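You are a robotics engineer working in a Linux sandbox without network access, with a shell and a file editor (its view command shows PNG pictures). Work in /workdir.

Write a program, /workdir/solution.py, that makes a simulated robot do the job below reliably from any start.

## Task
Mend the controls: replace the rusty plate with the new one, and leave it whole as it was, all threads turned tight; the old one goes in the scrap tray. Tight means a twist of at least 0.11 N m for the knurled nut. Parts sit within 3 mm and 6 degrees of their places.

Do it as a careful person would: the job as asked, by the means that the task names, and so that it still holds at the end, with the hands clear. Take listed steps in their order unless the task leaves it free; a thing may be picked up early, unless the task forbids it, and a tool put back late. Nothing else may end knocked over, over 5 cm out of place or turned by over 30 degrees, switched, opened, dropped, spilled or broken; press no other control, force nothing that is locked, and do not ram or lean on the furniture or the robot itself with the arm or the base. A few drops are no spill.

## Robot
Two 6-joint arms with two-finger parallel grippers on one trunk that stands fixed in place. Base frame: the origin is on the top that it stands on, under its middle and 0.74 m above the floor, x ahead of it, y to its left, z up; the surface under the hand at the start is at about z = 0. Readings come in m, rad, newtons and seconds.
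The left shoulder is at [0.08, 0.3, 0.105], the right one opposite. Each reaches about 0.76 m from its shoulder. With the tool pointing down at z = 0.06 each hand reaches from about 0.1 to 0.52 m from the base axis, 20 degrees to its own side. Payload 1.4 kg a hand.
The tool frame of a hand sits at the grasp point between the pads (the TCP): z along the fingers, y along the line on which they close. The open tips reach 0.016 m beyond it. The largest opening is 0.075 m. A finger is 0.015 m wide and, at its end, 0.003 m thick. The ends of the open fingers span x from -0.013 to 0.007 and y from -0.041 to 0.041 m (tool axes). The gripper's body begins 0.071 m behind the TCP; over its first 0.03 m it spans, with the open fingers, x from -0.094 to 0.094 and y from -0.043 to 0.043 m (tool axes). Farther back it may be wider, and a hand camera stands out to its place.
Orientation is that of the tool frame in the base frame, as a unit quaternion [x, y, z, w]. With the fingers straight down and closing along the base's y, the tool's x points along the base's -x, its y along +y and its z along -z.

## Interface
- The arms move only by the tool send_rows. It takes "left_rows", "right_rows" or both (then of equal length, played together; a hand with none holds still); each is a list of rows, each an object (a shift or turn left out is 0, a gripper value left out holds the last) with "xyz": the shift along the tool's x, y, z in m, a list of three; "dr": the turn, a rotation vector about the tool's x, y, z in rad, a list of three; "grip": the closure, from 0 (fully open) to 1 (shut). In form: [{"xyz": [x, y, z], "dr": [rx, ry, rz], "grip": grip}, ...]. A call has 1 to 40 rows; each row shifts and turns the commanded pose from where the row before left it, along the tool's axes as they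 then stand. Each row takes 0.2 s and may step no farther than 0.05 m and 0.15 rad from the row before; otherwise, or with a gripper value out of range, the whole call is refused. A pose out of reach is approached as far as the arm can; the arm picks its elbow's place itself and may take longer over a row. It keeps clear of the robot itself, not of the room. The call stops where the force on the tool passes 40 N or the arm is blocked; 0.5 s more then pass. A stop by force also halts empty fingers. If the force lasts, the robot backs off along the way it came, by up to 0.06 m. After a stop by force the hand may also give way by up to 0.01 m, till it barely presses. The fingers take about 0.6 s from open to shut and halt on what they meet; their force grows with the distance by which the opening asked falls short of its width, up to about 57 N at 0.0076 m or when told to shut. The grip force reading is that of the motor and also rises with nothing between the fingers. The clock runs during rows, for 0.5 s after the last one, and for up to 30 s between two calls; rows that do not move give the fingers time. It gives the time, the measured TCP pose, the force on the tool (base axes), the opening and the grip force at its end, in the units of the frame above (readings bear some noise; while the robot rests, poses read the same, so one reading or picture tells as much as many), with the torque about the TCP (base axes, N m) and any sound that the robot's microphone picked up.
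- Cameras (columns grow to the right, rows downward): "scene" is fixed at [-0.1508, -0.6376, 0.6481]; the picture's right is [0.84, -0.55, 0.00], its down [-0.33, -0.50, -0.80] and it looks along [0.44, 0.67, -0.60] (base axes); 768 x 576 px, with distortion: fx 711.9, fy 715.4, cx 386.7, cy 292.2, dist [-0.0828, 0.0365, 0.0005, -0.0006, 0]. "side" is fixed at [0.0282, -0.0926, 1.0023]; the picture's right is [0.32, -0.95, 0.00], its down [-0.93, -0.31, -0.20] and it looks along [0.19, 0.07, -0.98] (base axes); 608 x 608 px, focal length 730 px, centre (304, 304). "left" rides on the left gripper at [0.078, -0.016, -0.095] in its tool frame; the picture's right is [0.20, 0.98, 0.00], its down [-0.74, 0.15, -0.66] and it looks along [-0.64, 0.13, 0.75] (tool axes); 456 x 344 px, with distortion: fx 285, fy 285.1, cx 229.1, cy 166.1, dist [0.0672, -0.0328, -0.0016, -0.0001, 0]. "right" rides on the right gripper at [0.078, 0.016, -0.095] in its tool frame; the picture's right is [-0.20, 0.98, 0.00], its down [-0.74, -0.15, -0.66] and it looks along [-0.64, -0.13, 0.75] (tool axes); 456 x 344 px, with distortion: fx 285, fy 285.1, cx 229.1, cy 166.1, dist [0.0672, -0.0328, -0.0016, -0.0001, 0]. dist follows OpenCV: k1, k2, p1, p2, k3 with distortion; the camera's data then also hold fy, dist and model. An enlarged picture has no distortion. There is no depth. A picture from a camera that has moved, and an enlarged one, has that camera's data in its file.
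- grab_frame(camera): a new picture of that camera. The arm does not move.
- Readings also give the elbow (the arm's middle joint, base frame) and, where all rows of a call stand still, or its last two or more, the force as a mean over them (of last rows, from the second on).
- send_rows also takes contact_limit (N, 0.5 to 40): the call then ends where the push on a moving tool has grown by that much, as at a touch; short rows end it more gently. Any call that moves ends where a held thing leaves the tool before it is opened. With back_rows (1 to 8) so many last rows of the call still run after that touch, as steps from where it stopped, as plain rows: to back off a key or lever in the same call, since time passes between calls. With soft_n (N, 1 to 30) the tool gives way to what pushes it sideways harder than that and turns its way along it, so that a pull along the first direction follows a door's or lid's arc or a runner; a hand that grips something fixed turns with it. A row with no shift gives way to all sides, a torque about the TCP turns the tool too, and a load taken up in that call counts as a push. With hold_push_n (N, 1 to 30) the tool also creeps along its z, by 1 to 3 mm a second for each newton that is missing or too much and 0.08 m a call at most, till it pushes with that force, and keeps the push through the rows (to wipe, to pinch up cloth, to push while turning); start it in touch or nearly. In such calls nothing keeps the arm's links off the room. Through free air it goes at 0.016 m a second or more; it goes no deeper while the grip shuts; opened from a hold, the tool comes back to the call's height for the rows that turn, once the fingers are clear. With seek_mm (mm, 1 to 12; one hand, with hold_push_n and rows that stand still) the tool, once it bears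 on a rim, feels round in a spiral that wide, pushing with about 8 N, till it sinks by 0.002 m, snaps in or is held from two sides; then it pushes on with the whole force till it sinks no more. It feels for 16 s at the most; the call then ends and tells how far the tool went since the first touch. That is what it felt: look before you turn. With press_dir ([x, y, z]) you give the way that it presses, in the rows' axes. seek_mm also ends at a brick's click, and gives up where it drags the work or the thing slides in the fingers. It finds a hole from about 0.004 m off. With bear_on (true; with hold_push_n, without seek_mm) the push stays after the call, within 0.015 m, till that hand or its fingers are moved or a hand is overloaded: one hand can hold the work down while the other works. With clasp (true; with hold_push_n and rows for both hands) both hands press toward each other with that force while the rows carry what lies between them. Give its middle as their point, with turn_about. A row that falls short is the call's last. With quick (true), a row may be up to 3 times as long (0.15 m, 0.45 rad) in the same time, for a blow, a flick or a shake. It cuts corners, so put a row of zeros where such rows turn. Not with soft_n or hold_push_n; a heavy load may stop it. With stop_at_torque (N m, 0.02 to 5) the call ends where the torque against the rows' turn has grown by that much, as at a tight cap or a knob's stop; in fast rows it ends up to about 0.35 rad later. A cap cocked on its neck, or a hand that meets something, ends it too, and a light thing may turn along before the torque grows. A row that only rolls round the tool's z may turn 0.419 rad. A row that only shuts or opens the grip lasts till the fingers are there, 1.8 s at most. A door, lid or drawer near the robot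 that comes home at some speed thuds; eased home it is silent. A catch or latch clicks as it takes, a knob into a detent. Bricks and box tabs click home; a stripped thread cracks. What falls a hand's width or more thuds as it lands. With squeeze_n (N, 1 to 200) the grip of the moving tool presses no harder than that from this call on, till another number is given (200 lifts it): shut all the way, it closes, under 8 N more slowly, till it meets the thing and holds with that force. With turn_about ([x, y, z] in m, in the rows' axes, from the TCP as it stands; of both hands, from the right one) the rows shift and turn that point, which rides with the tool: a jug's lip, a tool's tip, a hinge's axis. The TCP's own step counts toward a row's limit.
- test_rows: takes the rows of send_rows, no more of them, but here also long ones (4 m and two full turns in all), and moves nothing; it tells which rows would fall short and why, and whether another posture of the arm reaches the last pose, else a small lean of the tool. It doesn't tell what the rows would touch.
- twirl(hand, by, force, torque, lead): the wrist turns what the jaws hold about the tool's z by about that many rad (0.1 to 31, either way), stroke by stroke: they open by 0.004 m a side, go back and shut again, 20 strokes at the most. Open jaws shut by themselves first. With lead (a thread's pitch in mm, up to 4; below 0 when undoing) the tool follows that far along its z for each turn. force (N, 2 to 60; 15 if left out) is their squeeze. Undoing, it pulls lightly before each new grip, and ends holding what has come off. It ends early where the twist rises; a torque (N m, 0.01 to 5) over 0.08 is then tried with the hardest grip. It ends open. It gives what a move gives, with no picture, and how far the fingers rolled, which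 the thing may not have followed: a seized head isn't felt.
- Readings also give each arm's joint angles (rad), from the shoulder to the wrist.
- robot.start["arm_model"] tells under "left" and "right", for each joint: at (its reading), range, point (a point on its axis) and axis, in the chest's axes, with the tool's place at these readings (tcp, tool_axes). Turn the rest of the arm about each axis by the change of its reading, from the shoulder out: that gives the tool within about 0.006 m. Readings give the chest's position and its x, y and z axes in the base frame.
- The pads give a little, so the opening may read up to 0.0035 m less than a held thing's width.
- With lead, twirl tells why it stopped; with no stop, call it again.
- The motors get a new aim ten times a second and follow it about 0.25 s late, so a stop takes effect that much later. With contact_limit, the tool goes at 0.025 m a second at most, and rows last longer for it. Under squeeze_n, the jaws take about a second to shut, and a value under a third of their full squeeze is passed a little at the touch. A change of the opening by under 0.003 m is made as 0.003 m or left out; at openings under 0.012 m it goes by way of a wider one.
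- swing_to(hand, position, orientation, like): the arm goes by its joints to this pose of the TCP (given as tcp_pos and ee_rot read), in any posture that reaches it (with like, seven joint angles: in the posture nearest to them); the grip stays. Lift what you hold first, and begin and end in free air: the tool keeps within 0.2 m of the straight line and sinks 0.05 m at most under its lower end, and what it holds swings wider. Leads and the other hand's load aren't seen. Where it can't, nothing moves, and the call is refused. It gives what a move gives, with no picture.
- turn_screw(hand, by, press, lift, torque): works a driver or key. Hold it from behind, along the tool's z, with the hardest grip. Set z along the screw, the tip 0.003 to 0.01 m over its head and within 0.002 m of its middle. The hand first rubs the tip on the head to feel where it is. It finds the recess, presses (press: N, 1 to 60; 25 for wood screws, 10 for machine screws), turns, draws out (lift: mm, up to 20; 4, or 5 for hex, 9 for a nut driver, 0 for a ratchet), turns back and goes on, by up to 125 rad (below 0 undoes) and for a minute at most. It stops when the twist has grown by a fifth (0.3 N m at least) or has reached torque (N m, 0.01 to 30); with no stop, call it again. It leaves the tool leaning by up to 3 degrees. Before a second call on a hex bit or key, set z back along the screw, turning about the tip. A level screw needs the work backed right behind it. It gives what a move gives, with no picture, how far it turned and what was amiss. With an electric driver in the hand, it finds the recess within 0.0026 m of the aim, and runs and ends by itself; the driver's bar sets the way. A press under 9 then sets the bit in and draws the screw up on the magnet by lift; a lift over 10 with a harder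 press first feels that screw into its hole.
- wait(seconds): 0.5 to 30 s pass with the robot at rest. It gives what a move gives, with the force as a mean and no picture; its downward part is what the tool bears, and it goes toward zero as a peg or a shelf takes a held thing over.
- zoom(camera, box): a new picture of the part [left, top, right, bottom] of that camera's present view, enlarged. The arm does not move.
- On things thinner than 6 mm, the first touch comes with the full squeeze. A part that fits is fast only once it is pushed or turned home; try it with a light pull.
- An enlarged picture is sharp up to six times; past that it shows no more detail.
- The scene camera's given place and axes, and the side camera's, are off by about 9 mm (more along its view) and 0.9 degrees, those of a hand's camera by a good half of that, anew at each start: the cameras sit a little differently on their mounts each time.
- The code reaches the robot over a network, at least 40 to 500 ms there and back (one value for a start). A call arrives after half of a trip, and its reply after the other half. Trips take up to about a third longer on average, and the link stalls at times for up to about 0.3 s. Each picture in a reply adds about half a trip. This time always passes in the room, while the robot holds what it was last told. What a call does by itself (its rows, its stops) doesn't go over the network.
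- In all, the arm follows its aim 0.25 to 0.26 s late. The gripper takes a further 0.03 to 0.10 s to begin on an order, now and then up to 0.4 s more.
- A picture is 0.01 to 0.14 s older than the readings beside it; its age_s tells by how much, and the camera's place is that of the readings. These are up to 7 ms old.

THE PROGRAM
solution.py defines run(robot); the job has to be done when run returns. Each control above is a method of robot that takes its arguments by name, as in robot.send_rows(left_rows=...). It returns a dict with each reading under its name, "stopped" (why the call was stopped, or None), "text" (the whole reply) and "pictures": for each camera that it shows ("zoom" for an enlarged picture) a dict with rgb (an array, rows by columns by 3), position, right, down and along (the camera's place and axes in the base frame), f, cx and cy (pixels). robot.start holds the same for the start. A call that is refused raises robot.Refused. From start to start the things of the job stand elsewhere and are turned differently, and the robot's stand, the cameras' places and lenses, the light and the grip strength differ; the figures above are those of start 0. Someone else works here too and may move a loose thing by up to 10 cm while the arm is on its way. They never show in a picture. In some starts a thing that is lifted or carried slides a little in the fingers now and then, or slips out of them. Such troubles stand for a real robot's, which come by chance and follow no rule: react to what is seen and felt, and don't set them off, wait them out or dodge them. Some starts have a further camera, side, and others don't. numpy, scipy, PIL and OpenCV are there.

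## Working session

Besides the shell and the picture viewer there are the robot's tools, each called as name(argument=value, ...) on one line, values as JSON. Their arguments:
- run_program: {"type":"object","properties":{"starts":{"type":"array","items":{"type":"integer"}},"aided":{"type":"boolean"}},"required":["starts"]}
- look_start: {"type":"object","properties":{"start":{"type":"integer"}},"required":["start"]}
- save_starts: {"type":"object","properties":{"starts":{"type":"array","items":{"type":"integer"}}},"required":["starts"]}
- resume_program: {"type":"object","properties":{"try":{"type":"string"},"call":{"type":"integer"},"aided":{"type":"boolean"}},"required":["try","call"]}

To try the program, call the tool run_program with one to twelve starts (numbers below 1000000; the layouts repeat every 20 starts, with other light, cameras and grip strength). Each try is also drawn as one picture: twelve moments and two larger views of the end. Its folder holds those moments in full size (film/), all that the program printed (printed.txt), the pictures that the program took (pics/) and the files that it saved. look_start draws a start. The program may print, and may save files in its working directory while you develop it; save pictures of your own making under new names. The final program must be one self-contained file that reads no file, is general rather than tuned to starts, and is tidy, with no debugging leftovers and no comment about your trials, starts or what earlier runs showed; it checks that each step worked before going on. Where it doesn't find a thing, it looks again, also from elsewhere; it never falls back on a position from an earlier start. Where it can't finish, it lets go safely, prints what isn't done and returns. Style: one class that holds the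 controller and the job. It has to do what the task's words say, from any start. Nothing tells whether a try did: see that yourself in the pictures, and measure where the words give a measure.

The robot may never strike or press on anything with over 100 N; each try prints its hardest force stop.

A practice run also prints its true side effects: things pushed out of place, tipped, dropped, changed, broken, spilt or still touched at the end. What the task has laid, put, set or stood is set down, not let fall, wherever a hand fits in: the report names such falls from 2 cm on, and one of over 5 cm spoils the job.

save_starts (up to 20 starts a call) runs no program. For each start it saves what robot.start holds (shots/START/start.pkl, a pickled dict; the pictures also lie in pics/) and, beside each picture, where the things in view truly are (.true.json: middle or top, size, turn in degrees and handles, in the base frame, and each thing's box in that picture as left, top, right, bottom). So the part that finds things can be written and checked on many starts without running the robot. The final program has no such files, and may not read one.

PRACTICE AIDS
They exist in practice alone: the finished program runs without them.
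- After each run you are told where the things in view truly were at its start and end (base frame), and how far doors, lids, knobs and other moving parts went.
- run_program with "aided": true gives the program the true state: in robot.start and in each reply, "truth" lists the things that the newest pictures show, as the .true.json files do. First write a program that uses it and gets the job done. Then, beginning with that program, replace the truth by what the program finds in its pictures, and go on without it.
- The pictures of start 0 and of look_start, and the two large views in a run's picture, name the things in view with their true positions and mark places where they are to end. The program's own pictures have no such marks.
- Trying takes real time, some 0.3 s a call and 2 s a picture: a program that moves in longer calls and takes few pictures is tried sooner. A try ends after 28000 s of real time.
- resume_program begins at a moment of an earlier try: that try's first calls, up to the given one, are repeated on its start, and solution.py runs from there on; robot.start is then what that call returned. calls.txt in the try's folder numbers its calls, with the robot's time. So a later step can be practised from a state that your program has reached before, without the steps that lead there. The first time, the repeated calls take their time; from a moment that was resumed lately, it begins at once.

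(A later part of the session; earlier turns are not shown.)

```bash
cd /workdir && cat job.py
```

```text
    # ------------------------------------------------------------ finding loose things

    def match(self, view, kind, frame, span):
        """The pose of a thing in a view, sought within span m of a pose; None if it is not there."""
        outlines, start = outlines_for(view, kind), inverse(view.camera) @ frame
        if THINGS[kind].round:
            start = sweep(view, start, outlines, grid(span, 0.5 * MM))
            found = fit(view, start, outlines, [5 * MM, 5 * MM, 0.7 * MM, 0.01, 0.01, 0.001], (8, 6, 4, 3))
        else:
            start = sweep(view, start, outlines, grid(span, 3 * MM), np.radians(np.arange(-9, 10, 3)), least=0.15)
            found = fit(view, start, outlines, [0.02, 0.02, 0.003, 0.02, 0.02, 0.1], (8, 6, 4, 3, 2, 2), step=3)
        self.note(kind, view, found, outlines)
        if found.share < (0.5 if kind == "knob" else 0.7) or found.count < 30:
            return None
        world = view.camera @ found.frame
        return upright(world[:3, 3], heading(world))

    def spot(self, kind, frame, span=0.015):
        """Look for a thing near a pose, a small one in an enlarged picture."""
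        if THINGS[kind].round:
            middle = frame[:3, 3] + (0, 0, THINGS[kind].size[2] / 2)
            return self.match(self.look(apply(inverse(self.tool()), middle), 0.045 + 2 * span), kind, frame, span)
        return self.match(self.look_past_load(), kind, frame, span)

    def viewpoints(self, guess):
        """Poses from which to look for a thing: over a guess first, then all round it."""
        rings = [(0, 0)] + [(radius, angle) for radius, count in ((0.08, 4), (0.16, 6))
                            for angle in np.linspace(0, 2 * np.pi, count, endpoint=False)]
        for radius, angle in rings:
            x, y = guess[:2] + radius * np.array([np.sin(angle), np.cos(angle)])
            target = self.facing((np.clip(x, 0.2, self.jig[0, 3] + 0.1), y, 0.135)) @ pose((0.025, 0, 0))
            if self.reaches(target, 0.3):
                yield target

    def search(self, kind, guess):
        """The pose of a thing that is thought to be near a point."""
        for target in self.viewpoints(guess):
            self.travel(target)
            view = self.look_past_load()
            for frame, span in self.candidates(view, kind)[:3]:
                if THINGS[kind].round:
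                    self.travel(self.facing((*frame[:2, 3], CLEAR)))
                found = self.spot(kind, frame, span) if THINGS[kind].round else self.match(view, kind, frame, span)
                if found is not None:
                    return found
        raise Unfinished(f"the {kind} was not found")

    def candidates(self, view, kind):
        """(pose, doubt in m) of the patches of colour in a view that may be a kind of thing."""
        if kind == "tray":
            found = [patch for patch in patches(view, coloured(view, kind), 0.028) if patch.area > 1e-3]
            return [(upright((*patch.middle, 0), patch.yaw + turn), 0.08) for patch in found[:1]
                    for turn in (0, np.pi / 2)]
        if kind == "new plate":
            boards = [patch for patch in patches(view, coloured(view, kind), 0.012) if patch.area > 3e-3]
            found = [patch for patch in patches(view, gaps_in(coloured(view, kind)), 0.02) if patch.length > 0.06]
            return [(upright((*patch.middle, 0.019), patch.yaw), 0.045) for patch in found if boards]
        return []

    # ------------------------------------------------------------ taking and setting down

    def on_jig(self, post, height):
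        return apply(self.jig, (0, POSTS[post], height))

    def use_nearer(self, point):
        self.use("left" if point[1] > 0 else "right")

    def grasp(self, kind, frame):
        """The most upright tool pose in which the arm can take a thing that lies at a pose, and lift it."""
        point, tips = frame[:3, 3], THINGS[kind].tips
        if point[2] < 5 * MM:
            tips = max(tips, 0)
        if THINGS[kind].round:
            yaws = [heading(self.facing(point))]
        else:
            along = heading(self.jig) - SIDE[self.hand] * np.pi / 2
            yaws = along + wrap(heading(frame) - heading(self.jig), np.pi) + np.array([0, np.pi])
        for lean in np.arange(0, 0.4, 0.04):
            for yaw in yaws:
                excess = self.turn_of(pointing_down(point, yaw))
                excess -= np.clip(excess, -ROLL, ROLL)
                target = pointing_down(point, yaw - excess) @ pose(rotation=(0, -lean, 0)) @ pose((0, 0, -TIP - tips))
                if abs(excess) < 0.15 and self.reaches(target) and self.reaches(raised(target, 0.03)):
                    return target
        raise Unfinished(f"the {kind} is out of reach")

    def take(self, kind, frame):
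        """Shut the fingers on a thing that lies at a pose; tells whether they hold it."""
        tool = self.tool()
        self.shut(THINGS[kind].squeeze)
        yaw = heading(tool)
        if not THINGS[kind].round:
            yaw += np.pi / 2
        grip = inverse(self.tool()) @ upright(frame[:3, 3], yaw)
        grip[1, 3] = 0
        self.held = SimpleNamespace(kind=kind, grip=grip)
        return self.holding()

    def holding(self, kind=None):
        low, high = THINGS[kind or self.held.kind].widths
        return low < self.width() < high

    def carrying(self, point, yaw=None):
        """The tool pose that has the held thing upright with its foot on a point, and a long one along a yaw."""
        if yaw is None:
            return upright(point, heading(self.facing(point))) @ inverse(self.held.grip)
        both = [upright(point, yaw + turn) @ inverse(self.held.grip) for turn in (0, np.pi)]
        return min(both, key=lambda target: abs(self.turn_of(target)))

    def approach(self, target, above):
        """Come down to a pose near the jig, given as a function, and check it in pictures."""
        self.travel(raised(target(), above))
        self.sight()
        self.settle(raised(target(), above), 2 * MM, 3 * MM)
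        self.move(target(), step=0.008)
        self.sight()
        return self.settle(target())

    def fetch(self, kind, frame):
        """Pick up a thing that was last seen at a pose."""
        for _ in range(5):
            self.open_to(THINGS[kind].opening)
            self.travel(raised(self.grasp(kind, frame), 0.03))
            seen = self.spot(kind, frame)
            if seen is not None:
                self.settle(raised(self.grasp(kind, seen), 0.03), 2 * MM, 3 * MM)
                self.move(self.grasp(kind, seen), step=0.008)
                frame, seen = seen, self.spot(kind, seen, 6 * MM)
            if seen is not None:
                self.settle(self.grasp(kind, seen), 1.5 * MM, 0.8 * MM, 0.03)
                self.note("taking")
                if self.take(kind, seen):
                    self.move(raised(self.tool(), 0.025), step=0.008)
                    if self.holding() and self.measure_grip():
                        return
                self.open_to(THINGS[kind].opening)
            frame = self.search(kind, frame[:3, 3])
        raise Unfinished(f"the {kind} could not be picked up")

    def measure_grip(self):
        """See how the held thing sits between the fingers."""
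        kind, grip = self.held.kind, self.held.grip
        to_camera = inverse(self.mount[self.hand])
        if THINGS[kind].round:
            view = self.look(apply(grip, (0, 0, THINGS[kind].size[2] / 2)), 0.05)
            spread = [2 * MM, 0.3 * MM, 0.7 * MM, 0.005, 0.03, 0.001]
        else:
            view = self.look()
            spread = [0.5 * MM, 3 * MM, 2 * MM, 0.05, 0.01, 0.01]
        outlines = outlines_for(view, kind)
        found = fit(view, to_camera @ grip, outlines, spread, (10, 8, 6, 4, 3, 2), step=3)
        self.note("held", view, found, outlines)
        print("   grip", twist(inverse(grip) @ self.mount[self.hand] @ found.frame) * np.r_[[1e3] * 3, [57.3] * 3],
              (self.mount[self.hand] @ found.frame)[:3, 3] * 1e3)
        if found.share > 0.6 and found.count > 20:
            self.held.grip = self.mount[self.hand] @ found.frame
        return True

    def free_spot(self, kind, post):
        """A bare place on the table beside the jig, as near to a post as may be."""
        row = 1 if kind == "knob" else -1
        taken = [frame[:3, 3] for frames in self.parked.values() for frame in frames if frame is not None]
        spots = [apply(self.jig, (side * x, y, 0)) for side in (row, -row) for x in (0.078, 0.118)
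                 for y in sorted(np.arange(-4, 5) * 0.024, key=lambda y: abs(y - POSTS[post]))]
        for spot in spots:
            if all(np.linalg.norm(spot - other) > 0.04 for other in taken) and self.reaches(self.carrying(spot)):
                self.travel(raised(self.carrying(spot), CLEAR - self.carrying(spot)[2, 3]))
                if self.bare(self.look_past_load(), spot):
                    return spot
        raise Unfinished(f"there is no free place for a {kind}")

    def bare(self, view, spot):
        disc = grid(0.026, 0.002)
        disc = spot + disc[np.linalg.norm(disc, axis=1) < 0.026]
        pixels = project(view, apply(inverse(view.camera), disc))
        shown = inside(view, pixels) & (sample(view.hidden, pixels[None])[0] == 0)
        light, warm, red = (sample(cv2.GaussianBlur(view.channels[name], (0, 0), 1), pixels[None])[0][shown]
                            for name in ("light", "warm", "red"))
        if shown.mean() < 0.4:
            return False
        odd = (np.abs(light - np.median(light)) > 0.4) | (np.abs(warm) > 0.2) | (np.abs(red) > 0.2)
        self.note(f"bare: shown {shown.mean():.2f} odd {odd.mean():.3f} light {np.median(light):.2f}")
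        return odd.mean() < 0.02 and abs(np.median(light)) < 0.45

    def set_down(self, target, floor=0.0):
        """Lower the held thing till it or the fingertips touch a floor, let go and draw back."""
        target = raised(target, max(0, floor - apply(target, (0, 0, TIP))[2]))
        self.move(raised(target, 6 * MM), step=0.015)
        self.move(raised(target, -2 * MM), step=0.003)
        self.settle(target, 5 * MM, 1.5 * MM, 0.05, 2)
        self.note("setting down")
        self.open_to(THINGS[self.held.kind].opening)
        self.move(raised(target, 30 * MM), step=0.01)

    def park(self, post):
        """Stand the held part on the table."""
        kind = self.held.kind
        spot = self.free_spot(kind, post)
        self.set_down(self.carrying(spot))
        seen = self.spot(kind, upright(spot))
        self.parked[kind][post] = upright(spot) if seen is None else seen

    # ------------------------------------------------------------ taking the controls apart

    def pull_knob(self, post):
        self.use_nearer(self.on_jig(post, 0))
        self.open_to(THINGS["knob"].opening)
        self.approach(lambda: self.grasp("knob", upright(self.on_jig(post, KNOB_SEAT))), 25 * MM)
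        self.take("knob", upright(self.on_jig(post, KNOB_SEAT)))
        self.move(raised(self.tool(), CLEAR - self.tool()[2, 3]), step=0.005)
        self.on_post["knob"][post] = False
        self.park(post)

    def over_nut(self, post, height, turn=0.0):
        """The tool at a post, with its tips a height above the plate."""
        return self.facing(self.on_jig(post, NUT_SEAT + TIP + height), turn)

    def stroke_range(self, post):
        """The turns of the tool between which it stays upright over a post."""
        ends = []
        for sign in (-1, 1):
            turn = 0.3
            while turn < 1.85 and self.reaches(self.over_nut(post, 8 * MM, sign * (turn + 0.1))):
                turn += 0.1
            ends.append(sign * turn)
        return ends

    def roll(self, post, end, heights, pace=0.3, **options):
        """Turn the tool about a post, while its tips pass through some heights above the plate."""
        start = wrap(heading(self.tool()) - heading(self.over_nut(post, 0)))
        shares = np.linspace(0, 1, int(max(3, np.ceil(abs(end - start) / pace))) + 1)[1:]
        heights = np.interp(shares, np.linspace(0, 1, len(heights)), heights)
        targets = [self.over_nut(post, height, start + share * (end - start)) for share, height in zip(shares, heights)]
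        if pace > 0.13:
            options.update(quick=True, turn_step=0.4)
        return self.move(*targets, **options)

    def wind_back(self, post, turn, rise):
        """Let go of a nut that stands a rise above its seat, and place the fingers for the next stroke."""
        height = max(0.6 * MM, rise - 0.5 * MM)
        self.roll(post, turn, [height + lift * MM for lift in (1, 3, 3, 3, 0)], opening=26 * MM)
        self.note("back")
        self.settle(self.over_nut(post, height, turn), 2 * MM, 0.6 * MM + rise / 4, 0.04)
        self.note("settled")
        return height

    def unscrew_nut(self, post):
        self.use_nearer(self.on_jig(post, 0))
        self.open_to(THINGS["nut"].opening)
        self.approach(lambda: self.over_nut(post, 3 * MM), 25 * MM)
        self.on_post["nut"][post] = None
        low, high = self.stroke_range(post)
        lead = PITCH * (high - low) / (2 * np.pi)
        rise = 0.0
        for stroke in range(int(2 * THREAD / lead)):
            height = self.wind_back(post, low, rise)
            before = self.tool()
            self.roll(post, high, [height, height + lead], opening=0, squeeze_n=40 if stroke else 60)
            self.note("rolled")
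            grip = inverse(before) @ upright(self.on_jig(post, NUT_SEAT + rise), heading(before))
            rise = min(rise + lead, THREAD)
            if rise == THREAD:
                before = self.tool()
                self.move(self.over_nut(post, height + 13 * MM, high), step=0.004)
                self.note("pulled")
                if self.tool()[2, 3] - before[2, 3] > 6 * MM and self.holding("nut"):
                    break
                self.move(self.over_nut(post, height, high), step=0.006)
        grip[1, 3] = 0
        self.held = SimpleNamespace(kind="nut", grip=grip)
        self.move(self.facing(self.on_jig(post, CLEAR), high), step=0.006)
        self.on_post["nut"][post] = False
        self.park(post)

    def scrap_plate(self):
        self.use("right")
        self.open_to(OPEN)
        tray = self.search("tray", apply(self.jig, (0, -0.26, 0)))
        self.open_to(THINGS["rusty plate"].opening)
        self.approach(lambda: self.grasp("rusty plate", raised(self.jig, PLATE_SEAT)), 30 * MM)
        self.note("at plate")
        self.take("rusty plate", raised(self.jig, PLATE_SEAT))
        self.note("took")
        self.move(raised(self.tool(), 0.035), step=0.004)
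        self.note("lifted")
        self.plate = None
        self.travel(self.carrying((*tray[:2, 3], 0.085), heading(tray)))
        tray = self.spot("tray", tray)
        self.set_down(self.carrying((*tray[:2, 3], TRAY_FLOOR), heading(tray)), TRAY_FLOOR)
        self.travel(raised(self.tool(), 0.05))
        self.spot("rusty plate", upright((*tray[:2, 3], TRAY_FLOOR), heading(tray)))

    # ------------------------------------------------------------ putting the controls together

    def fetch_plate(self):
        self.use("left")
        self.open_to(OPEN)
        self.fetch("new plate", self.search("new plate", apply(self.jig, (0.03, 0.245, 0))))

    def foot(self):
        """Where the held thing's foot is, in the jig's frame."""
        return (inverse(self.jig) @ self.tool() @ self.held.grip)[:3, 3]

    def over_post(self, post, height, shift=(0, 0)):
        """The tool pose that has the held thing on a post's axis, with its foot at a height."""
        point = apply(self.jig, (shift[0], POSTS[post] + shift[1], height))
        return self.carrying(point, None if THINGS[self.held.kind].round else heading(self.jig))

    def bring(self, post):
        """Carry the held thing to just above a post, and measure both there."""
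        self.travel(self.over_post(post, SHAFT_TOP + 10 * MM))
        self.sight()
        self.measure_grip()
        self.settle(self.over_post(post, SHAFT_TOP + 5 * MM), 2 * MM, 2 * MM)
        self.sight()

    def lower_past(self, post, ledge):
        """Lower the held thing past a ledge on a post; where it catches, circle lightly till it sinks."""
        for centre in np.array([(0, 0), (0, 0), (1, 0), (-1, 0), (0, 1), (0, -1)]) * 1.5 * MM:
            self.move(self.over_post(post, ledge + 4 * MM, centre), step=0.005)
            self.settle(self.over_post(post, ledge + 2 * MM, centre), 0.7 * MM, MM, 0.015, 4)
            self.move(self.over_post(post, ledge - 4 * MM, centre), step=0.003)
            print("   down", ledge, centre * 1e3, self.foot() * 1e3 - (0, POSTS[post] * 1e3, 0))
            if self.foot()[2] > ledge - 1.2 * MM:
                circles = [self.over_post(post, ledge - (0.5 + 4 * share) * MM,
                                          centre + (3 + 3 * share) * MM * np.array([np.cos(angle), np.sin(angle)]))
                           for share, angle in np.linspace((0, 0), (1, 8 * np.pi), 33)]
                self.move(*circles, self.over_post(post, ledge - 4 * MM, centre))
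                print("   circled", self.foot() * 1e3 - (0, POSTS[post] * 1e3, 0))
            if self.foot()[2] < ledge - 1.2 * MM:
                return True
        return False

    def screw_nut(self, post):
        self.on_post["nut"][post] = None
        low, high = self.stroke_range(post)
        lead = PITCH * (high - low) / (2 * np.pi)
        height = self.tool()[2, 3] - TIP - NUT_SEAT
        self.roll(post, low, [height - 4 * MM] * 2, pace=0.12)
        self.note("started")
        rise = THREAD - lead / 2
        for stroke in range(int(2.5 * THREAD / lead)):
            height = self.wind_back(post, high, rise)
            if rise > 0:
                press = 3 * MM if stroke < 2 else 0
                self.roll(post, low, [height - press, height - press - lead], opening=0, squeeze_n=40)
                self.note("rolled")
            else:
                reply = self.roll(post, low, [height] * 2, pace=0.1, opening=0, squeeze_n=60, stop_at_torque=0.15)
                self.note("tightened")
                if reply["stopped"]:
                    break
            rise = max(rise - lead, 0)
        self.open_to(26 * MM)
        self.note("opened")
        self.on_post["nut"][post] = True
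        self.move(raised(self.tool(), 0.03), step=0.01)
```

```bash
cd /workdir && cat dev.py && cat solution.py && cat mont.py && ls runs
```

```text
"""development harness: logging, overlays, checkpoints"""
import time;T0=time.time()
import pickle, os, sys, traceback, numpy as np, cv2
np.set_printoptions(linewidth=220,suppress=True,precision=2)
def load(*files):
    ns={'__name__':'mend'}
    exec(compile(''.join(open('/workdir/'+f).read() for f in files),'mend','exec'),ns)
    return ns
class Proxy:
    def __init__(s,robot,n=0): s._r=robot;s.start=robot.start;s.Refused=robot.Refused;s.n=n;s.truth=robot.start.get('truth');s.pic=None
    def __getattr__(s,name):
        f=getattr(s._r,name)
        def g(**k):
            s.n+=1;r=f(**k)
            if 'truth' in r: s.truth=r['truth']
            if r.get('pictures'): s.pic=list(r['pictures'].values())[0]
            if r.get('stopped'): print('   [%d] STOPPED %s: %s'%(s.n,name,r['stopped']))
            extra=[l for l in r['text'].split('\n') if not l.startswith(('left_','right_','chest','time_s','left joints','right joints','taken')) and 'it has an f' not in l]
            if extra: print('   [%d] %s says:'%(s.n,name),' | '.join(extra))
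            return r
        return g
def make(ns,verbose=True):
    M=ns['Mender'];project=ns['project']
    class Dev(M):
        k=0
        def note(s,tag,view=None,found=None,outlines=None):
            if view is None: s.show(tag);return
            im=view.rgb.copy();im[view.hidden>0]=im[view.hidden>0]*0.8+np.array([0,0,40])
            if found is not None:
                for ch,P,n in outlines(found.frame,5,True):
                    for u in project(view,P): im[int(round(u[1])),int(round(u[0]))]=(0,255,0)
                W=view.camera@found.frame
                if s.jig is not None: W=ns['inverse'](s.jig)@W
                if verbose and (tag!='jig' or found.share<0.88 or np.abs(W[:3,3]).max()>0.003): print('   [%d] fit %s share %.2f n %d sigma'%(s.robot.n,tag,found.share,found.count),np.sqrt(np.diag(np.linalg.inv(found.information+1e3*np.eye(6))))[:3]*1e3,'at',W[:3,3]*1e3)
            os.makedirs('ov',exist_ok=True);cv2.imwrite('ov/%04d_%s.jpg'%(s.robot.n,tag.split()[0]),im[...,::-1],[1,90])
        def look(s,*a,**k):
            v=M.look(s,*a,**k);os.makedirs('lk',exist_ok=True)
            p=dict(s.robot.pic);p['rgb']=cv2.imencode('.png',p['rgb'])[1]
            pickle.dump(dict(pic=p,st=s.snap(),truth=s.robot.truth,chest=s.robot.start['chest position']),open('lk/%04d.pkl'%s.robot.n,'wb'));return v
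        def snap(s):
            d={k:v for k,v in s.__dict__.items() if k not in('robot','lens')};d['state']={k:v for k,v in s.state.items() if k not in('pictures','truth')};return d
        def checkpoint(s,name):
            d=s.snap();d['lens']={h:type(v)(focal=v.focal,centre=v.centre,size=v.size) for h,v in s.lens.items()}
            pickle.dump((s.robot.n,d),open('ck_%s.pkl'%name,'wb'));print('CHECKPOINT',name,'call',s.robot.n,'t',s.state['time_s'],'real %.0f'%(time.time()-T0))
        def show(s,tag=''):
            hand=s.hand;T=s.tool()
            if s.jig is not None: T=ns['inverse'](s.jig)@T
            z=T[:3,2]
            print('[%d]'%s.robot.n,tag,hand[0].upper(),'t %.0f'%s.state['time_s'],'tcp',np.round(T[:3,3]*1e3,1),'lean',np.degrees(z[:2]).round(1),'yaw %.1f'%np.degrees(ns['heading'](T)),'F',s.state[hand+'_contact_force'],'Tz',s.state[hand+'_wrist_torque'][2],'w %.1f'%(s.width()*1e3),s.state[hand+'_grip_force'])
        def truth(s,*names):
            print('   truth',[(t['name'][:7],t['centre'],t.get('yaw'),t.get('tilt')) for t in s.robot.truth or[] if 'centre' in t and any(n in t['name'] for n in names)])
    def new(robot,ck=None):
        if ck is None: return Dev(Proxy(robot))
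        n,d=pickle.load(open('/workdir/runs/'+ck,'rb'));m=Dev.__new__(Dev);m.__dict__.update(d);m.robot=Proxy(robot,n)
        print('resumed',m.state['time_s'],robot.start.get('time_s'));return m
    return new
import sys; sys.path.insert(0,'/workdir')
import dev
ns=dev.load('geo.py','core.py','job.py');globals().update({k:v for k,v in ns.items() if not k.startswith('__')})
def run(robot):
    m=dev.make(ns)(robot,'020_start5/ck_screwed2.pkl')
    m.note=lambda *a:None
    p=2
    for force,pace,ang in ((20,.3,2),(30,.3,2),(40,.3,2),(40,.05,.6),(50,.3,2),(50,.05,.6),(60,.05,.6),(60,.3,2),(200,.3,2),(200,.3,3)):
        h=m.wind_back(p,1.0,0);m.show('ready')
        m.roll(p,1.0-ang,[h,h],pace=pace,opening=0,squeeze_n=force);m.show('F %d pace %.2f'%(force,pace))
        m.call('wait',seconds=1);m.show('   waited');m.look();m.truth('knurl','jig')
import sys
from PIL import Image, ImageDraw
def mont(files,out,cols=3,w=640):
    ims=[Image.open(f).convert('RGB') for f in files]
    ims=[i.resize((w,int(i.height*w/i.width)),Image.LANCZOS) for i in ims]
    h=max(i.height for i in ims); rows=(len(ims)+cols-1)//cols
    W=Image.new('RGB',(w*cols,h*rows))
    for k,i in enumerate(ims):
        ImageDraw.Draw(i).text((4,4),files[k].split('/')[-1],fill=(0,255,0))
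        W.paste(i,((k%cols)*w,(k//cols)*h))
    W.save(out)
if __name__=='__main__':
    mont(sys.argv[4:],sys.argv[1],int(sys.argv[2]),int(sys.argv[3]))
002_start0
003_start8
004_start0
004_start15
004_start5
004_start7
005_start5
006_start5
007_start5
008_start5
009_start5
010_start5
011_start5
012_start5
013_start5
014_start5
015_start5
016_start5
017_start5
018_start5
019_start5
020_start5
021_start5
```

```bash
cd /workdir && ls runs/020_start5 runs/020_start5/film | head -60; cat runs/020_start5/printed.txt | tail -120
```

```text
runs/020_start5:
calls.txt
ck_knob_above.pkl
ck_screwed0.pkl
ck_screwed1.pkl
ck_screwed2.pkl
film
film.png
lk
ov
pics
printed.txt
solution.py

runs/020_start5/film:
00_566s.png
01_597s.png
02_630s.png
03_701s.png
04_739s.png
05_779s.png
06_821s.png
07_865s.png
08_911s.png
09_1011s.png
10_1068s.png
11_1077s.png
   down 0.063 [0. 0.] [ 0.49 -0.97 58.74]
   down 0.051000000000000004 [0. 0.] [-0.34  0.11 49.89]
   circled [-1.12  0.23 49.28]
True True
[416] started L t 800 tcp [-0.5 -1.1 64.2] lean [ 0.1 -0.5] yaw -161.6 F [2.5, -3.1, 2.3] Tz 0.07 w 14.7 33.4
[417] back L t 804 tcp [ 0.7 -0.2 66. ] lean [ 0.6 -0.2] yaw 55.2 F [5.2, -3.4, 1.4] Tz -0.05 w 25.5 0.1
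[418] settled L t 805 tcp [ 0.1  0.1 65.1] lean [ 0.3 -0.1] yaw 56.1 F [0.2, -0.2, 0.1] Tz -0.04 w 25.5 0.0
[419] rolled L t 809 tcp [-1.  -1.4 64.8] lean [-0.1 -0.5] yaw -160.7 F [3.7, -4.4, 3.5] Tz 0.06 w 14.7 37.4
[420] back L t 813 tcp [ 1.5  0.1 63.9] lean [-0.3  0.1] yaw 55.8 F [-2.0, 1.2, -1.2] Tz -0.06 w 25.8 0.1
[420] settled L t 813 tcp [ 1.5  0.1 63.9] lean [-0.3  0.1] yaw 55.8 F [-2.0, 1.2, -1.2] Tz -0.06 w 25.8 0.1
[421] rolled L t 818 tcp [-1.1 -1.7 63.6] lean [-0.5 -0.5] yaw -161.2 F [-1.8, 2.1, 0.0] Tz 0.09 w 14.7 36.7
[422] back L t 821 tcp [ 1.3  0.3 62.1] lean [-0.5  0.2] yaw 55.7 F [-0.1, -0.3, -1.3] Tz -0.06 w 25.8 0.1
[422] settled L t 821 tcp [ 1.3  0.3 62.1] lean [-0.5  0.2] yaw 55.7 F [-0.1, -0.3, -1.3] Tz -0.06 w 25.8 0.1
[423] rolled L t 826 tcp [-1.1 -1.3 61.8] lean [-0.4 -0.9] yaw -160.8 F [3.1, -3.0, 2.0] Tz 0.07 w 15.0 36.7
[424] back L t 829 tcp [-0.1 -0.7 62.7] lean [-0.4  0.4] yaw 55.7 F [-2.6, 1.2, -0.6] Tz -0.06 w 25.8 0.2
[424] settled L t 829 tcp [-0.1 -0.7 62.7] lean [-0.4  0.4] yaw 55.7 F [-2.6, 1.2, -0.6] Tz -0.06 w 25.8 0.2
[425] rolled L t 834 tcp [-0.5 -1.1 62.4] lean [-0.4 -0.2] yaw -160.7 F [1.9, -3.8, 0.6] Tz 0.08 w 14.7 36.5
[426] back L t 837 tcp [ 1.2 -0.  61.7] lean [-0.4  0.4] yaw 55.8 F [1.6, -2.2, 0.3] Tz -0.05 w 25.8 0.0
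[426] settled L t 837 tcp [ 1.2 -0.  61.7] lean [-0.4  0.4] yaw 55.8 F [1.6, -2.2, 0.3] Tz -0.05 w 25.8 0.0
[427] rolled L t 842 tcp [-0.8 -1.4 61.4] lean [-0.6 -0.4] yaw -160.9 F [3.3, -5.1, 2.3] Tz 0.07 w 14.7 33.4
[428] back L t 845 tcp [ 1.3  0.8 61.1] lean [-0.3  0.1] yaw 55.8 F [4.1, -4.1, 1.4] Tz -0.08 w 25.5 0.1
[428] settled L t 845 tcp [ 1.3  0.8 61.1] lean [-0.3  0.1] yaw 55.8 F [4.1, -4.1, 1.4] Tz -0.08 w 25.5 0.1
[429] rolled L t 849 tcp [-0.8 -1.  60.4] lean [-1.  -0.1] yaw -160.8 F [-1.1, 0.6, -0.4] Tz 0.07 w 14.7 37.3
[430] back L t 853 tcp [-0.6 -0.1 60.5] lean [-0.4  0.5] yaw 55.5 F [5.3, -3.6, 1.5] Tz -0.08 w 25.8 0.0
[430] settled L t 853 tcp [-0.6 -0.1 60.5] lean [-0.4  0.5] yaw 55.5 F [5.3, -3.6, 1.5] Tz -0.08 w 25.8 0.0
[431] rolled L t 858 tcp [-0.5 -1.1 60.6] lean [-0.7 -0.4] yaw -160.9 F [1.9, -3.6, 1.6] Tz 0.1 w 15.0 36.1
[432] back L t 861 tcp [ 0.7  0.8 60.3] lean [-0.4  0.4] yaw 55.7 F [4.6, -5.6, 1.1] Tz -0.06 w 25.8 0.1
[432] settled L t 861 tcp [ 0.7  0.8 60.3] lean [-0.4  0.4] yaw 55.7 F [4.6, -5.6, 1.1] Tz -0.06 w 25.8 0.1
[433] rolled L t 865 tcp [-1.  -1.4 60.2] lean [-0.6 -0.5] yaw -160.9 F [3.5, -6.3, 2.2] Tz 0.09 w 15.0 33.9
[434] back L t 869 tcp [ 1.4 -1.5 60.4] lean [-0.3  0.1] yaw 55.7 F [4.1, -3.6, 1.3] Tz -0.07 w 25.8 0.1
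[435] settled L t 870 tcp [-0.2  2.  60.2] lean [-0.3  0.1] yaw 56.1 F [1.2, -1.0, -0.1] Tz 0.04 w 25.8 0.1
[436] rolled L t 874 tcp [-1.8 -1.5 60.1] lean [-0.4 -0.7] yaw -161.1 F [-0.3, -1.5, 0.2] Tz 0.1 w 14.7 36.3
[437] back L t 878 tcp [-0.3  2.1 60.4] lean [-0.1  0.3] yaw 55.7 F [-3.0, 2.3, -1.3] Tz -0.06 w 25.5 0.0
[439] settled L t 880 tcp [-0.7  0.7 61.1] lean [-0.1 -0.3] yaw 56.4 F [-0.8, 1.3, 0.0] Tz 0.0 w 25.5 0.1
[440] rolled L t 884 tcp [ 1.  -0.6 61. ] lean [ 0.3 -0.3] yaw -159.7 F [1.5, -0.6, -0.1] Tz 0.25 w 15.0 34.5
[441] back L t 888 tcp [-0.1 -1.6 60.6] lean [-0.2 -0.4] yaw 55.3 F [2.5, -2.8, 1.1] Tz -0.06 w 25.8 0.0
[441] settled L t 888 tcp [-0.1 -1.6 60.6] lean [-0.2 -0.4] yaw 55.3 F [2.5, -2.8, 1.1] Tz -0.06 w 25.8 0.0
   [442] STOPPED send_rows: stopped in row 3 (left hand): the torque grew by the amount asked; the commanded pose is now the measured one
   [442] send_rows says: stopped in row 3 (left hand): the torque grew by the amount asked; the commanded pose is now the measured one
[442] tightened L t 890 tcp [-0.4 -1.9 60.8] lean [ 0.  -0.4] yaw 54.1 F [2.9, -1.0, 1.1] Tz -0.12 w 14.7 55.7
[443] opened L t 891 tcp [ 0.1 -1.7 60.7] lean [-0.1 -0.4] yaw 54.6 F [1.2, -1.1, 0.5] Tz -0.04 w 25.5 0.0
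   truth [('new pla', [0.282, 0.03, 0.043], -89.0, 0), ('knurled', [0.282, 0.078, 0.047], -12.0, 0), ('knurled', [0.282, 0.03, 0.047], -14.0, 0), ('knurled', [0.203, -0.02, 0.003], 38.0, 0), ('control', [0.282, 0.03, 0.032], -90.0, 0)]
CHECKPOINT screwed1 call 447 t 896.9 real 412
   [451] fit nut share 0.93 n 75 sigma [0.27 0.34 0.62] at [-80.6  -48.71   0.32]
   [454] fit nut share 0.91 n 96 sigma [0.29 0.35 0.52] at [-81.17 -48.76   0.7 ]
[454] taking R t 911 tcp [-81.7 -48.4  16.9] lean [-0.1 -0. ] yaw 61.9 F [0.2, 0.7, 1.1] Tz 0.01 w 30.3 0.1
   [457] fit held share 1.00 n 68 sigma [0.69 0.24 0.85] at [-81.81 -49.79  20.87]
   grip [ 0.03 -0.01  0.36 -0.   -1.02 -0.  ] [ 0.42 -0.01 15.63]
   [460] fit held share 1.00 n 69 sigma [0.66 0.23 0.83] at [ -3.08 -46.15  74.27]
   grip [-0.05  0.01  0.08 -0.   -0.47 -0.  ] [ 0.47 -0.   15.55]
   down 0.063 [0. 0.] [ 0.32 -0.04 58.47]
   down 0.051000000000000004 [0. 0.] [ 0.13 -0.24 49.15]
True True
[470] started R t 932 tcp [  0.1 -46.5  64.5] lean [0.2 0.8] yaw -57.7 F [2.1, 1.7, 2.8] Tz 0.1 w 14.7 33.5
[471] back R t 936 tcp [ -0.4 -48.   63.1] lean [0.  0.2] yaw 158.8 F [2.2, 4.2, 1.3] Tz -0.03 w 25.8 0.1
[471] settled R t 936 tcp [ -0.4 -48.   63.1] lean [0.  0.2] yaw 158.8 F [2.2, 4.2, 1.3] Tz -0.03 w 25.8 0.1
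[472] rolled R t 940 tcp [  0.3 -45.8  62.5] lean [0.  1.2] yaw -57.6 F [2.6, 3.5, 2.0] Tz 0.02 w 15.0 36.9
[473] back R t 944 tcp [  0.8 -49.1  62. ] lean [-0.1  0.3] yaw 159.1 F [2.4, 5.7, 0.2] Tz -0.03 w 25.8 0.0
[473] settled R t 944 tcp [  0.8 -49.1  62. ] lean [-0.1  0.3] yaw 159.1 F [2.4, 5.7, 0.2] Tz -0.03 w 25.8 0.0
[474] rolled R t 948 tcp [ -0.3 -45.6  61.2] lean [0.3 1. ] yaw -57.3 F [4.4, 5.0, 1.5] Tz 0.11 w 15.0 35.6
[475] back R t 952 tcp [  0.9 -48.9  62. ] lean [0.  0.2] yaw 158.8 F [2.3, 3.5, 0.2] Tz -0.08 w 25.8 0.1
[475] settled R t 952 tcp [  0.9 -48.9  62. ] lean [0.  0.2] yaw 158.8 F [2.3, 3.5, 0.2] Tz -0.08 w 25.8 0.1
[476] rolled R t 956 tcp [ -0.3 -45.2  61.3] lean [-0.3  0.6] yaw -57.7 F [1.8, 2.2, 0.2] Tz 0.09 w 14.7 34.5
[477] back R t 960 tcp [  1.8 -48.3  61.4] lean [0.1 0.4] yaw 158.9 F [2.7, 3.7, 1.5] Tz -0.04 w 25.8 0.0
[477] settled R t 960 tcp [  1.8 -48.3  61.4] lean [0.1 0.4] yaw 158.9 F [2.7, 3.7, 1.5] Tz -0.04 w 25.8 0.0
[478] rolled R t 964 tcp [ -0.3 -45.3  61.1] lean [-0.   0.7] yaw -57.4 F [2.4, 4.7, 2.3] Tz 0.07 w 14.7 35.8
[479] back R t 967 tcp [  1.1 -48.1  61.5] lean [0.  0.3] yaw 158.5 F [1.7, 3.6, 1.9] Tz -0.05 w 25.8 0.0
[479] settled R t 967 tcp [  1.1 -48.1  61.5] lean [0.  0.3] yaw 158.5 F [1.7, 3.6, 1.9] Tz -0.05 w 25.8 0.0
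[480] rolled R t 972 tcp [ -0.3 -45.8  60.6] lean [-0.2  0.8] yaw -57.6 F [-3.1, -2.4, -0.2] Tz 0.08 w 14.7 34.9
[481] back R t 976 tcp [ -0.4 -48.2  61.2] lean [-0.1  0.2] yaw 158.4 F [2.0, 3.1, 1.5] Tz -0.07 w 25.8 0.6
[481] settled R t 976 tcp [ -0.4 -48.2  61.2] lean [-0.1  0.2] yaw 158.4 F [2.0, 3.1, 1.5] Tz -0.07 w 25.8 0.6
[482] rolled R t 980 tcp [  0.2 -46.5  61.1] lean [0.2 0.8] yaw -57.6 F [1.7, 4.0, 0.7] Tz 0.08 w 14.7 33.4
[483] back R t 984 tcp [  0.6 -49.6  61.4] lean [0.3 0.4] yaw 158.7 F [2.0, 5.0, 0.9] Tz -0.09 w 25.8 0.3
[483] settled R t 984 tcp [  0.6 -49.6  61.4] lean [0.3 0.4] yaw 158.7 F [2.0, 5.0, 0.9] Tz -0.09 w 25.8 0.3
[484] rolled R t 988 tcp [ -0.4 -45.1  60.9] lean [0.  0.8] yaw -57.9 F [2.7, 3.2, 2.0] Tz 0.07 w 15.0 36.0
[485] back R t 992 tcp [  1.  -48.4  61.3] lean [0.3 0.6] yaw 158.7 F [3.0, 5.0, 1.4] Tz -0.04 w 25.8 0.1
[485] settled R t 992 tcp [  1.  -48.4  61.3] lean [0.3 0.6] yaw 158.7 F [3.0, 5.0, 1.4] Tz -0.04 w 25.8 0.1
[486] rolled R t 996 tcp [ -0.7 -45.   61.2] lean [0.3 1.3] yaw -57.7 F [2.6, 4.2, 3.0] Tz 0.07 w 14.7 36.0
[487] back R t 1000 tcp [  0.2 -49.   61.5] lean [0.2 0.6] yaw 158.4 F [4.1, 5.1, 2.2] Tz -0.03 w 25.8 0.1
[489] settled R t 1002 tcp [ -1.  -48.5  61.2] lean [-0.1 -0.1] yaw 159.6 F [1.3, -0.9, 1.1] Tz 0.08 w 25.8 0.0
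[490] rolled R t 1006 tcp [ -0.5 -45.9  60.8] lean [-0.2 -0.3] yaw -57.3 F [1.7, 1.6, 1.6] Tz 0.1 w 14.4 36.0
[491] back R t 1010 tcp [  3.9 -45.8  61.1] lean [ 0.9 -0.1] yaw 158.9 F [2.8, 2.5, 1.1] Tz -0.04 w 25.5 0.0
[493] settled R t 1012 tcp [  0.9 -46.6  60.9] lean [0.2 0. ] yaw 159.6 F [1.4, -0.1, 1.3] Tz 0.01 w 25.5 0.1
[494] rolled R t 1016 tcp [ -1.9 -44.9  60.8] lean [-0.2  0.6] yaw -56.3 F [2.4, 3.0, 1.2] Tz 0.25 w 14.7 33.4
[495] back R t 1019 tcp [  1.4 -51.3  61.2] lean [ 0.1 -0.5] yaw 158.5 F [2.9, 1.5, 1.0] Tz -0.06 w 25.5 0.0
[500] settled R t 1025 tcp [ -1.6 -48.2  60.8] lean [-0.6 -0.4] yaw 159.5 F [-1.8, -2.6, 0.3] Tz -0.01 w 25.5 0.0
   [501] STOPPED send_rows: stopped in row 3 (right hand): the torque grew by the amount asked; the commanded pose is now the measured one
   [501] send_rows says: stopped in row 3 (right hand): the torque grew by the amount asked; the commanded pose is now the measured one
[501] tightened R t 1026 tcp [ -0.4 -45.8  61.1] lean [-0.5 -0.3] yaw 157.1 F [0.7, 2.4, 1.7] Tz -0.1 w 14.4 55.5
[502] opened R t 1028 tcp [ -0.8 -48.6  61.2] lean [-0.7 -0.9] yaw 157.2 F [1.8, 4.6, 0.8] Tz -0.05 w 26.4 0.0
   truth [('new pla', [0.282, 0.03, 0.043], -90.0, 0), ('knurled', [0.282, 0.078, 0.047], -12.0, 0), ('knurled', [0.282, 0.03, 0.047], -14.0, 0), ('knurled', [0.282, -0.018, 0.047], -38.0, 0), ('control', [0.282, 0.03, 0.032], -90.0, 0)]
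CHECKPOINT screwed2 call 506 t 1033.6 real 547
   [509] fit knob share 0.94 n 100 sigma [0.29 0.19 0.71] at [ 77.3  -45.59   0.42]
   [512] fit knob share 0.77 n 109 sigma [0.29 0.19 0.54] at [ 77.63 -46.63   0.09]
[515] taking R t 1045 tcp [ 78.1 -45.5  18.1] lean [0.1 0.1] yaw 42.3 F [4.3, 3.5, 0.5] Tz 0.03 w 38.4 0.2
   [518] fit held share 0.87 n 75 sigma [0.28 0.17 0.47] at [ 78.11 -46.72  20.82]
   grip [ 0.84 -0.05 -0.34 -0.   -0.07 -0.  ] [ 0.47 -0.05 17.78]
   [520] fit jig share 0.82 n 217 sigma [0.09 0.11 0.18] at [-0.85  1.3   0.68]
   [521] fit held share 0.91 n 79 sigma [0.26 0.17 0.42] at [  1.58 -50.    70.54]
   grip [ 0.05  0.02 -0.09 -0.02  0.25  0.  ] [ 0.42 -0.04 17.86]
   truth [('dome kn', [0.362, 0.079, 0.009], -81.0, 0), ('dome kn', [0.358, 0.028, 0.009], -81.0, 0), ('dome kn', [0.283, -0.018, 0.078], -89.0, 0)]
CHECKPOINT knob_above call 523 t 1053.5 real 560
   down 0.063 [0. 0.] [-0.92  0.32 61.82]
   circled [-0.04 -0.39 56.63]
True
[530] in R t 1068 tcp [  0.1 -48.1  74.5] lean [0.3 0.1] yaw 50.6 F [-2.0, -2.7, -0.3] Tz -0.04 w 17.7 43.8
[531] 56 R t 1070 tcp [ -0.3 -48.5  73.2] lean [0.4 0. ] yaw 50.6 F [-2.3, -4.1, -0.9] Tz 0.07 w 17.7 43.2
[ -0.43 -48.85  55.34]
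[532] 52 R t 1071 tcp [  0.3 -48.8  70.6] lean [0.4 0.2] yaw 50.5 F [-4.3, -4.1, -0.6] Tz 0.01 w 17.7 43.1
[  0.18 -49.12  52.74]
[533] 48 R t 1072 tcp [  0.3 -47.8  70.3] lean [0.4 0.2] yaw 50.6 F [1.5, 0.5, 3.8] Tz 0.02 w 17.7 43.4
[  0.19 -48.14  52.41]
[534] 44 R t 1074 tcp [ -0.2 -47.6  69.9] lean [0.6 0.5] yaw 50.6 F [2.4, 2.7, 6.9] Tz 0.03 w 17.7 43.7
[ -0.24 -47.83  52.06]
[535] 40 R t 1075 tcp [  0.1 -47.9  69.7] lean [0.6 0.5] yaw 50.6 F [1.8, 3.4, 7.8] Tz -0.02 w 17.7 43.2
[  0.06 -48.05  51.87]
   [536] send_rows says: heard: snap
[536] 36 R t 1077 tcp [  0.2 -48.2  68.7] lean [0.9 0.5] yaw 50.6 F [3.1, 3.7, 13.1] Tz -0.02 w 17.7 43.4
[  0.25 -48.35  50.87]
   truth [('dome kn', [0.362, 0.079, 0.009], -81.0, 0), ('dome kn', [0.358, 0.028, 0.009], -81.0, 0), ('dome kn', [0.282, -0.018, 0.062], -89.0, 1), ('control', [0.282, 0.03, 0.032], -90.0, 0)]
```

View /workdir/start0/pics/000_scene.png

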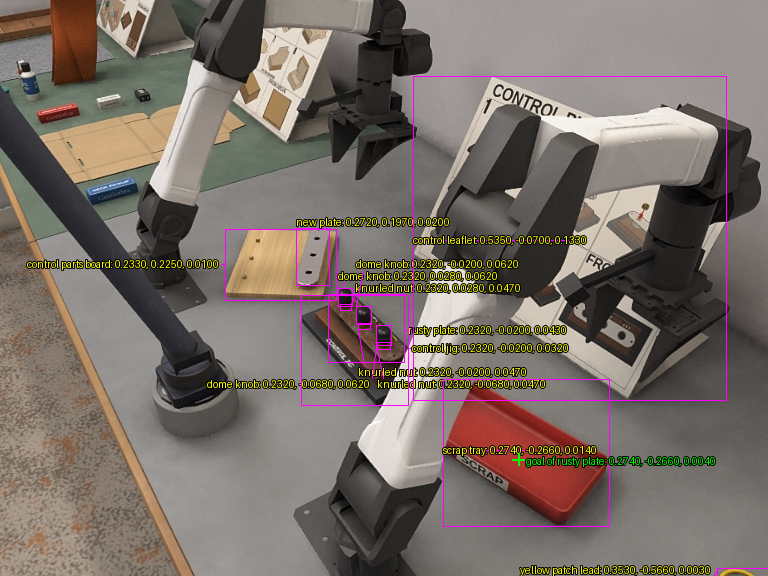

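```bash
cd /workdir && ls runs/017_start5/ov; cat shapefit.py | head -60; grep -n "pop" -B3 -A3 runs/015_start5/printed.txt | head -60
```

```text
0251_tray.jpg
0254_jig.jpg
0257_jig.jpg
0265_tray.jpg
0273_rusty.jpg
0277_new.jpg
0280_new.jpg
0283_new.jpg
0288_held.jpg
0290_jig.jpg
0291_held.jpg
0295_jig.jpg
import numpy as np, pickle, cv2, dev, glob
from scipy.spatial import cKDTree
ns=dev.load('geo.py','core.py','job.py');globals().update({k:v for k,v in ns.items() if not k.startswith('__')})
def shapefit(items,make,G,fixed=(),iters=6,reach=3,damp=1.0):
    """items: dicts with view, frame, spread, prior; make(G,item)->outlines; G in mm"""
    G=dict(G);keys=[k for k in G if k not in fixed]
    for it in range(iters):
        H=np.zeros((len(keys),)*2);b=np.zeros(len(keys));sh=[];rms=[]
        for d in items:
            v=d['view'];f=fit(v,d['frame'],make(G,d),d['spread'],(reach+2,reach,2),d.get('prior'),d.get('step',4));d['frame']=f.frame;d['found']=f;sh.append(f.share)
            if f.share<d.get('min',0.6): continue
            gr=make(G,d)(f.frame,d.get('step',4),True)
            E=[find_edges(v,c,project(v,P),n,reach) for c,P,n in gr];off=np.concatenate([e[0] for e in E]);w=np.concatenate([e[1] for e in E])/(1+(off/(reach/3))**2)
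            P=np.concatenate([g[1] for g in gr]);n=np.concatenate([g[2] for g in gr]);u=project(v,P);rms.append(np.median(np.abs(off)))
            pull=np.c_[n,-(n*P[:,:2]).sum(1)/P[:,2]]*v.focal/P[:,2:]@f.frame[:3,:3];J=np.c_[pull,np.cross(apply(inverse(f.frame),P),pull)]
            cols=[]
            for k in keys:
                g2=dict(G);g2[k]+=0.1;g=make(g2,d)(f.frame,0.7,True);U=project(v,np.concatenate([x[1] for x in g]));N=np.concatenate([x[2] for x in g])
                dist,i=cKDTree(U).query(u);c=((U[i]-u)*N[i]).sum(1)/0.1;w=w*(dist<2);cols.append(c)
            Jg=np.stack(cols,1);S=np.diag(1/np.square(d['spread']));e=twist(inverse(d['prior'])@f.frame) if d.get('prior') is not None else np.zeros(6)
            A=J.T@(w[:,None]*J)+S;B=J.T@(w[:,None]*Jg);H+=Jg.T@(w[:,None]*Jg)-B.T@np.linalg.solve(A,B);b+=Jg.T@(w*off)-B.T@np.linalg.solve(A,J.T@(w*off)-S@e)
        x=np.clip(np.linalg.solve(H+damp*np.eye(len(keys)),b),-1,1)
        for k,dx in zip(keys,x): G[k]+=dx
        if it in(0,iters-2,iters-1): print('share %.2f min %.2f med|r| %.2f'%(np.median(sh),min(sh),np.mean(rms)),{k:round(float(x),2) for k,x in G.items()})
    return G
def tool(r,h): return pose(r[h+'_tcp_pos'],Rotation.from_quat(r[h+'_ee_rot']).as_matrix())
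def overlay(v,frame,outl,k=1.3,gamma=1):
    im=cv2.resize((255*(v.rgb/255.)**gamma).astype(np.uint8),None,fx=k,fy=k,interpolation=cv2.INTER_CUBIC)
    if outl:
      for c,P,n in outl(frame,5,True):
        for u in project(v,P): cv2.circle(im,tuple(((u+.5)*k-.5).round().astype(int)),1,(0,255,0),-1)
    return im
def tile(ims,out='v/a.png',cols=3):
    h=max(i.shape[0] for i in ims);w=max(i.shape[1] for i in ims);rows=-(-len(ims)//cols)
    W=np.zeros((h*rows,w*cols,3),np.uint8)
    for k,i in enumerate(ims): W[k//cols*h:k//cols*h+i.shape[0],k%cols*w:k%cols*w+i.shape[1]]=i
    cv2.imwrite(out,W[...,::-1])
def looked(path):
    """rebuild the Mender and its view from a logged look"""
    d=pickle.load(open(path,'rb'));m=Mender.__new__(Mender);m.__dict__.update(d['st']);h=m.hand;p=dict(d['pic']);p['rgb']=cv2.imdecode(p['rgb'],1)
    m.robot=SimpleNamespace(start={'chest position':d['chest']})
    v=make_view(p,m.white[h]);v.camera=m.tool()@m.mount[h]
    for s in gripper(m.width()): paint(v,v.hidden,s,inverse(m.mount[h]),1.2*MM)
    m.dtruth=d['truth'];return m,v
2-   [9] fit tips share 1.00 n 154 sigma [0.13 0.15 0.17] at [278.23 325.3  141.88]
3-   [13] fit jig share 1.00 n 264 sigma [0.12 0.08 0.2 ] at [275.69  45.3   -0.59]
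4-left [275.69  45.3    0.  ] 0.0571328547415006
5:   [31] send_rows says: heard: pop
6-[33] bare: shown 1.00 odd 0.000 light 0.14 L t 39 tcp [80.2 46.3 93.4] lean [-0.4  0.1] yaw -38.3 F [-8.1, 4.8, -3.5] Tz -0.05 w 17.7 43.3
7-[35] parking L t 43 tcp [80.3 45.7 17.1] lean [-0.  -0.2] yaw -38.2 F [0.8, -0.7, 2.0] Tz 0.02 w 17.7 43.2
8-   [38] fit knob share 0.58 n 59 sigma [0.44 0.19 0.99] at [80.02 47.57  0.27]
9-   truth [('dome kn', [0.362, 0.079, 0.009], -81.0, 0), ('dome kn', [0.282, 0.03, 0.062], -90.0, 0), ('dome kn', [0.282, -0.018, 0.062], -90.0, 0)]
10:   [52] send_rows says: heard: pop
11-[54] bare: shown 1.00 odd 0.000 light 0.05 L t 65 tcp [74.9 -0.2 93.7] lean [ 1.  -0.4] yaw -44.1 F [-7.7, 6.4, -3.1] Tz 0.0 w 18.0 42.9
12-[56] parking L t 69 tcp [76.8 -2.5 17.5] lean [-0.   0.5] yaw -44.1 F [1.2, -1.8, 1.3] Tz 0.01 w 18.0 42.6
13-   [59] fit knob share 0.91 n 95 sigma [0.3  0.16 0.72] at [75.56 -1.99  0.7 ]
--
15-   [62] fit jig share 0.98 n 278 sigma [0.11 0.09 0.2 ] at [ 6.81 -6.68  3.13]
16-   [71] fit jig share 0.87 n 223 sigma [0.1 0.1 0.2] at [ 1.19 -1.44  0.02]
17-   [74] fit jig share 0.87 n 244 sigma [0.08 0.09 0.17] at [-0.2   0.16 -0.48]
18:   [81] send_rows says: heard: pop
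19-[83] bare: shown 1.00 odd 0.000 light -0.04 R t 105 tcp [ 74.5 -46.1  94.8] lean [-0.1  0.3] yaw 42.4 F [-5.6, -5.1, -3.1] Tz 0.03 w 17.7 42.9
20-[86] parking R t 110 tcp [ 77.6 -46.6  17.8] lean [-0.2  0.2] yaw 42.2 F [-4.3, -3.0, 0.8] Tz -0.05 w 17.7 42.8
21-   [89] fit knob share 0.81 n 84 sigma [0.28 0.19 0.71] at [ 75.9  -47.83   0.2 ]
```

```bash
cd /workdir && python3 mont.py v/a.png 3 520 runs/017_start5/ov/0251_tray.jpg runs/017_start5/ov/0265_tray.jpg runs/017_start5/ov/0273_rusty.jpg runs/017_start5/ov/0277_new.jpg runs/017_start5/ov/0290_jig.jpg runs/017_start5/ov/0257_jig.jpg
```

```text
(no output)
```

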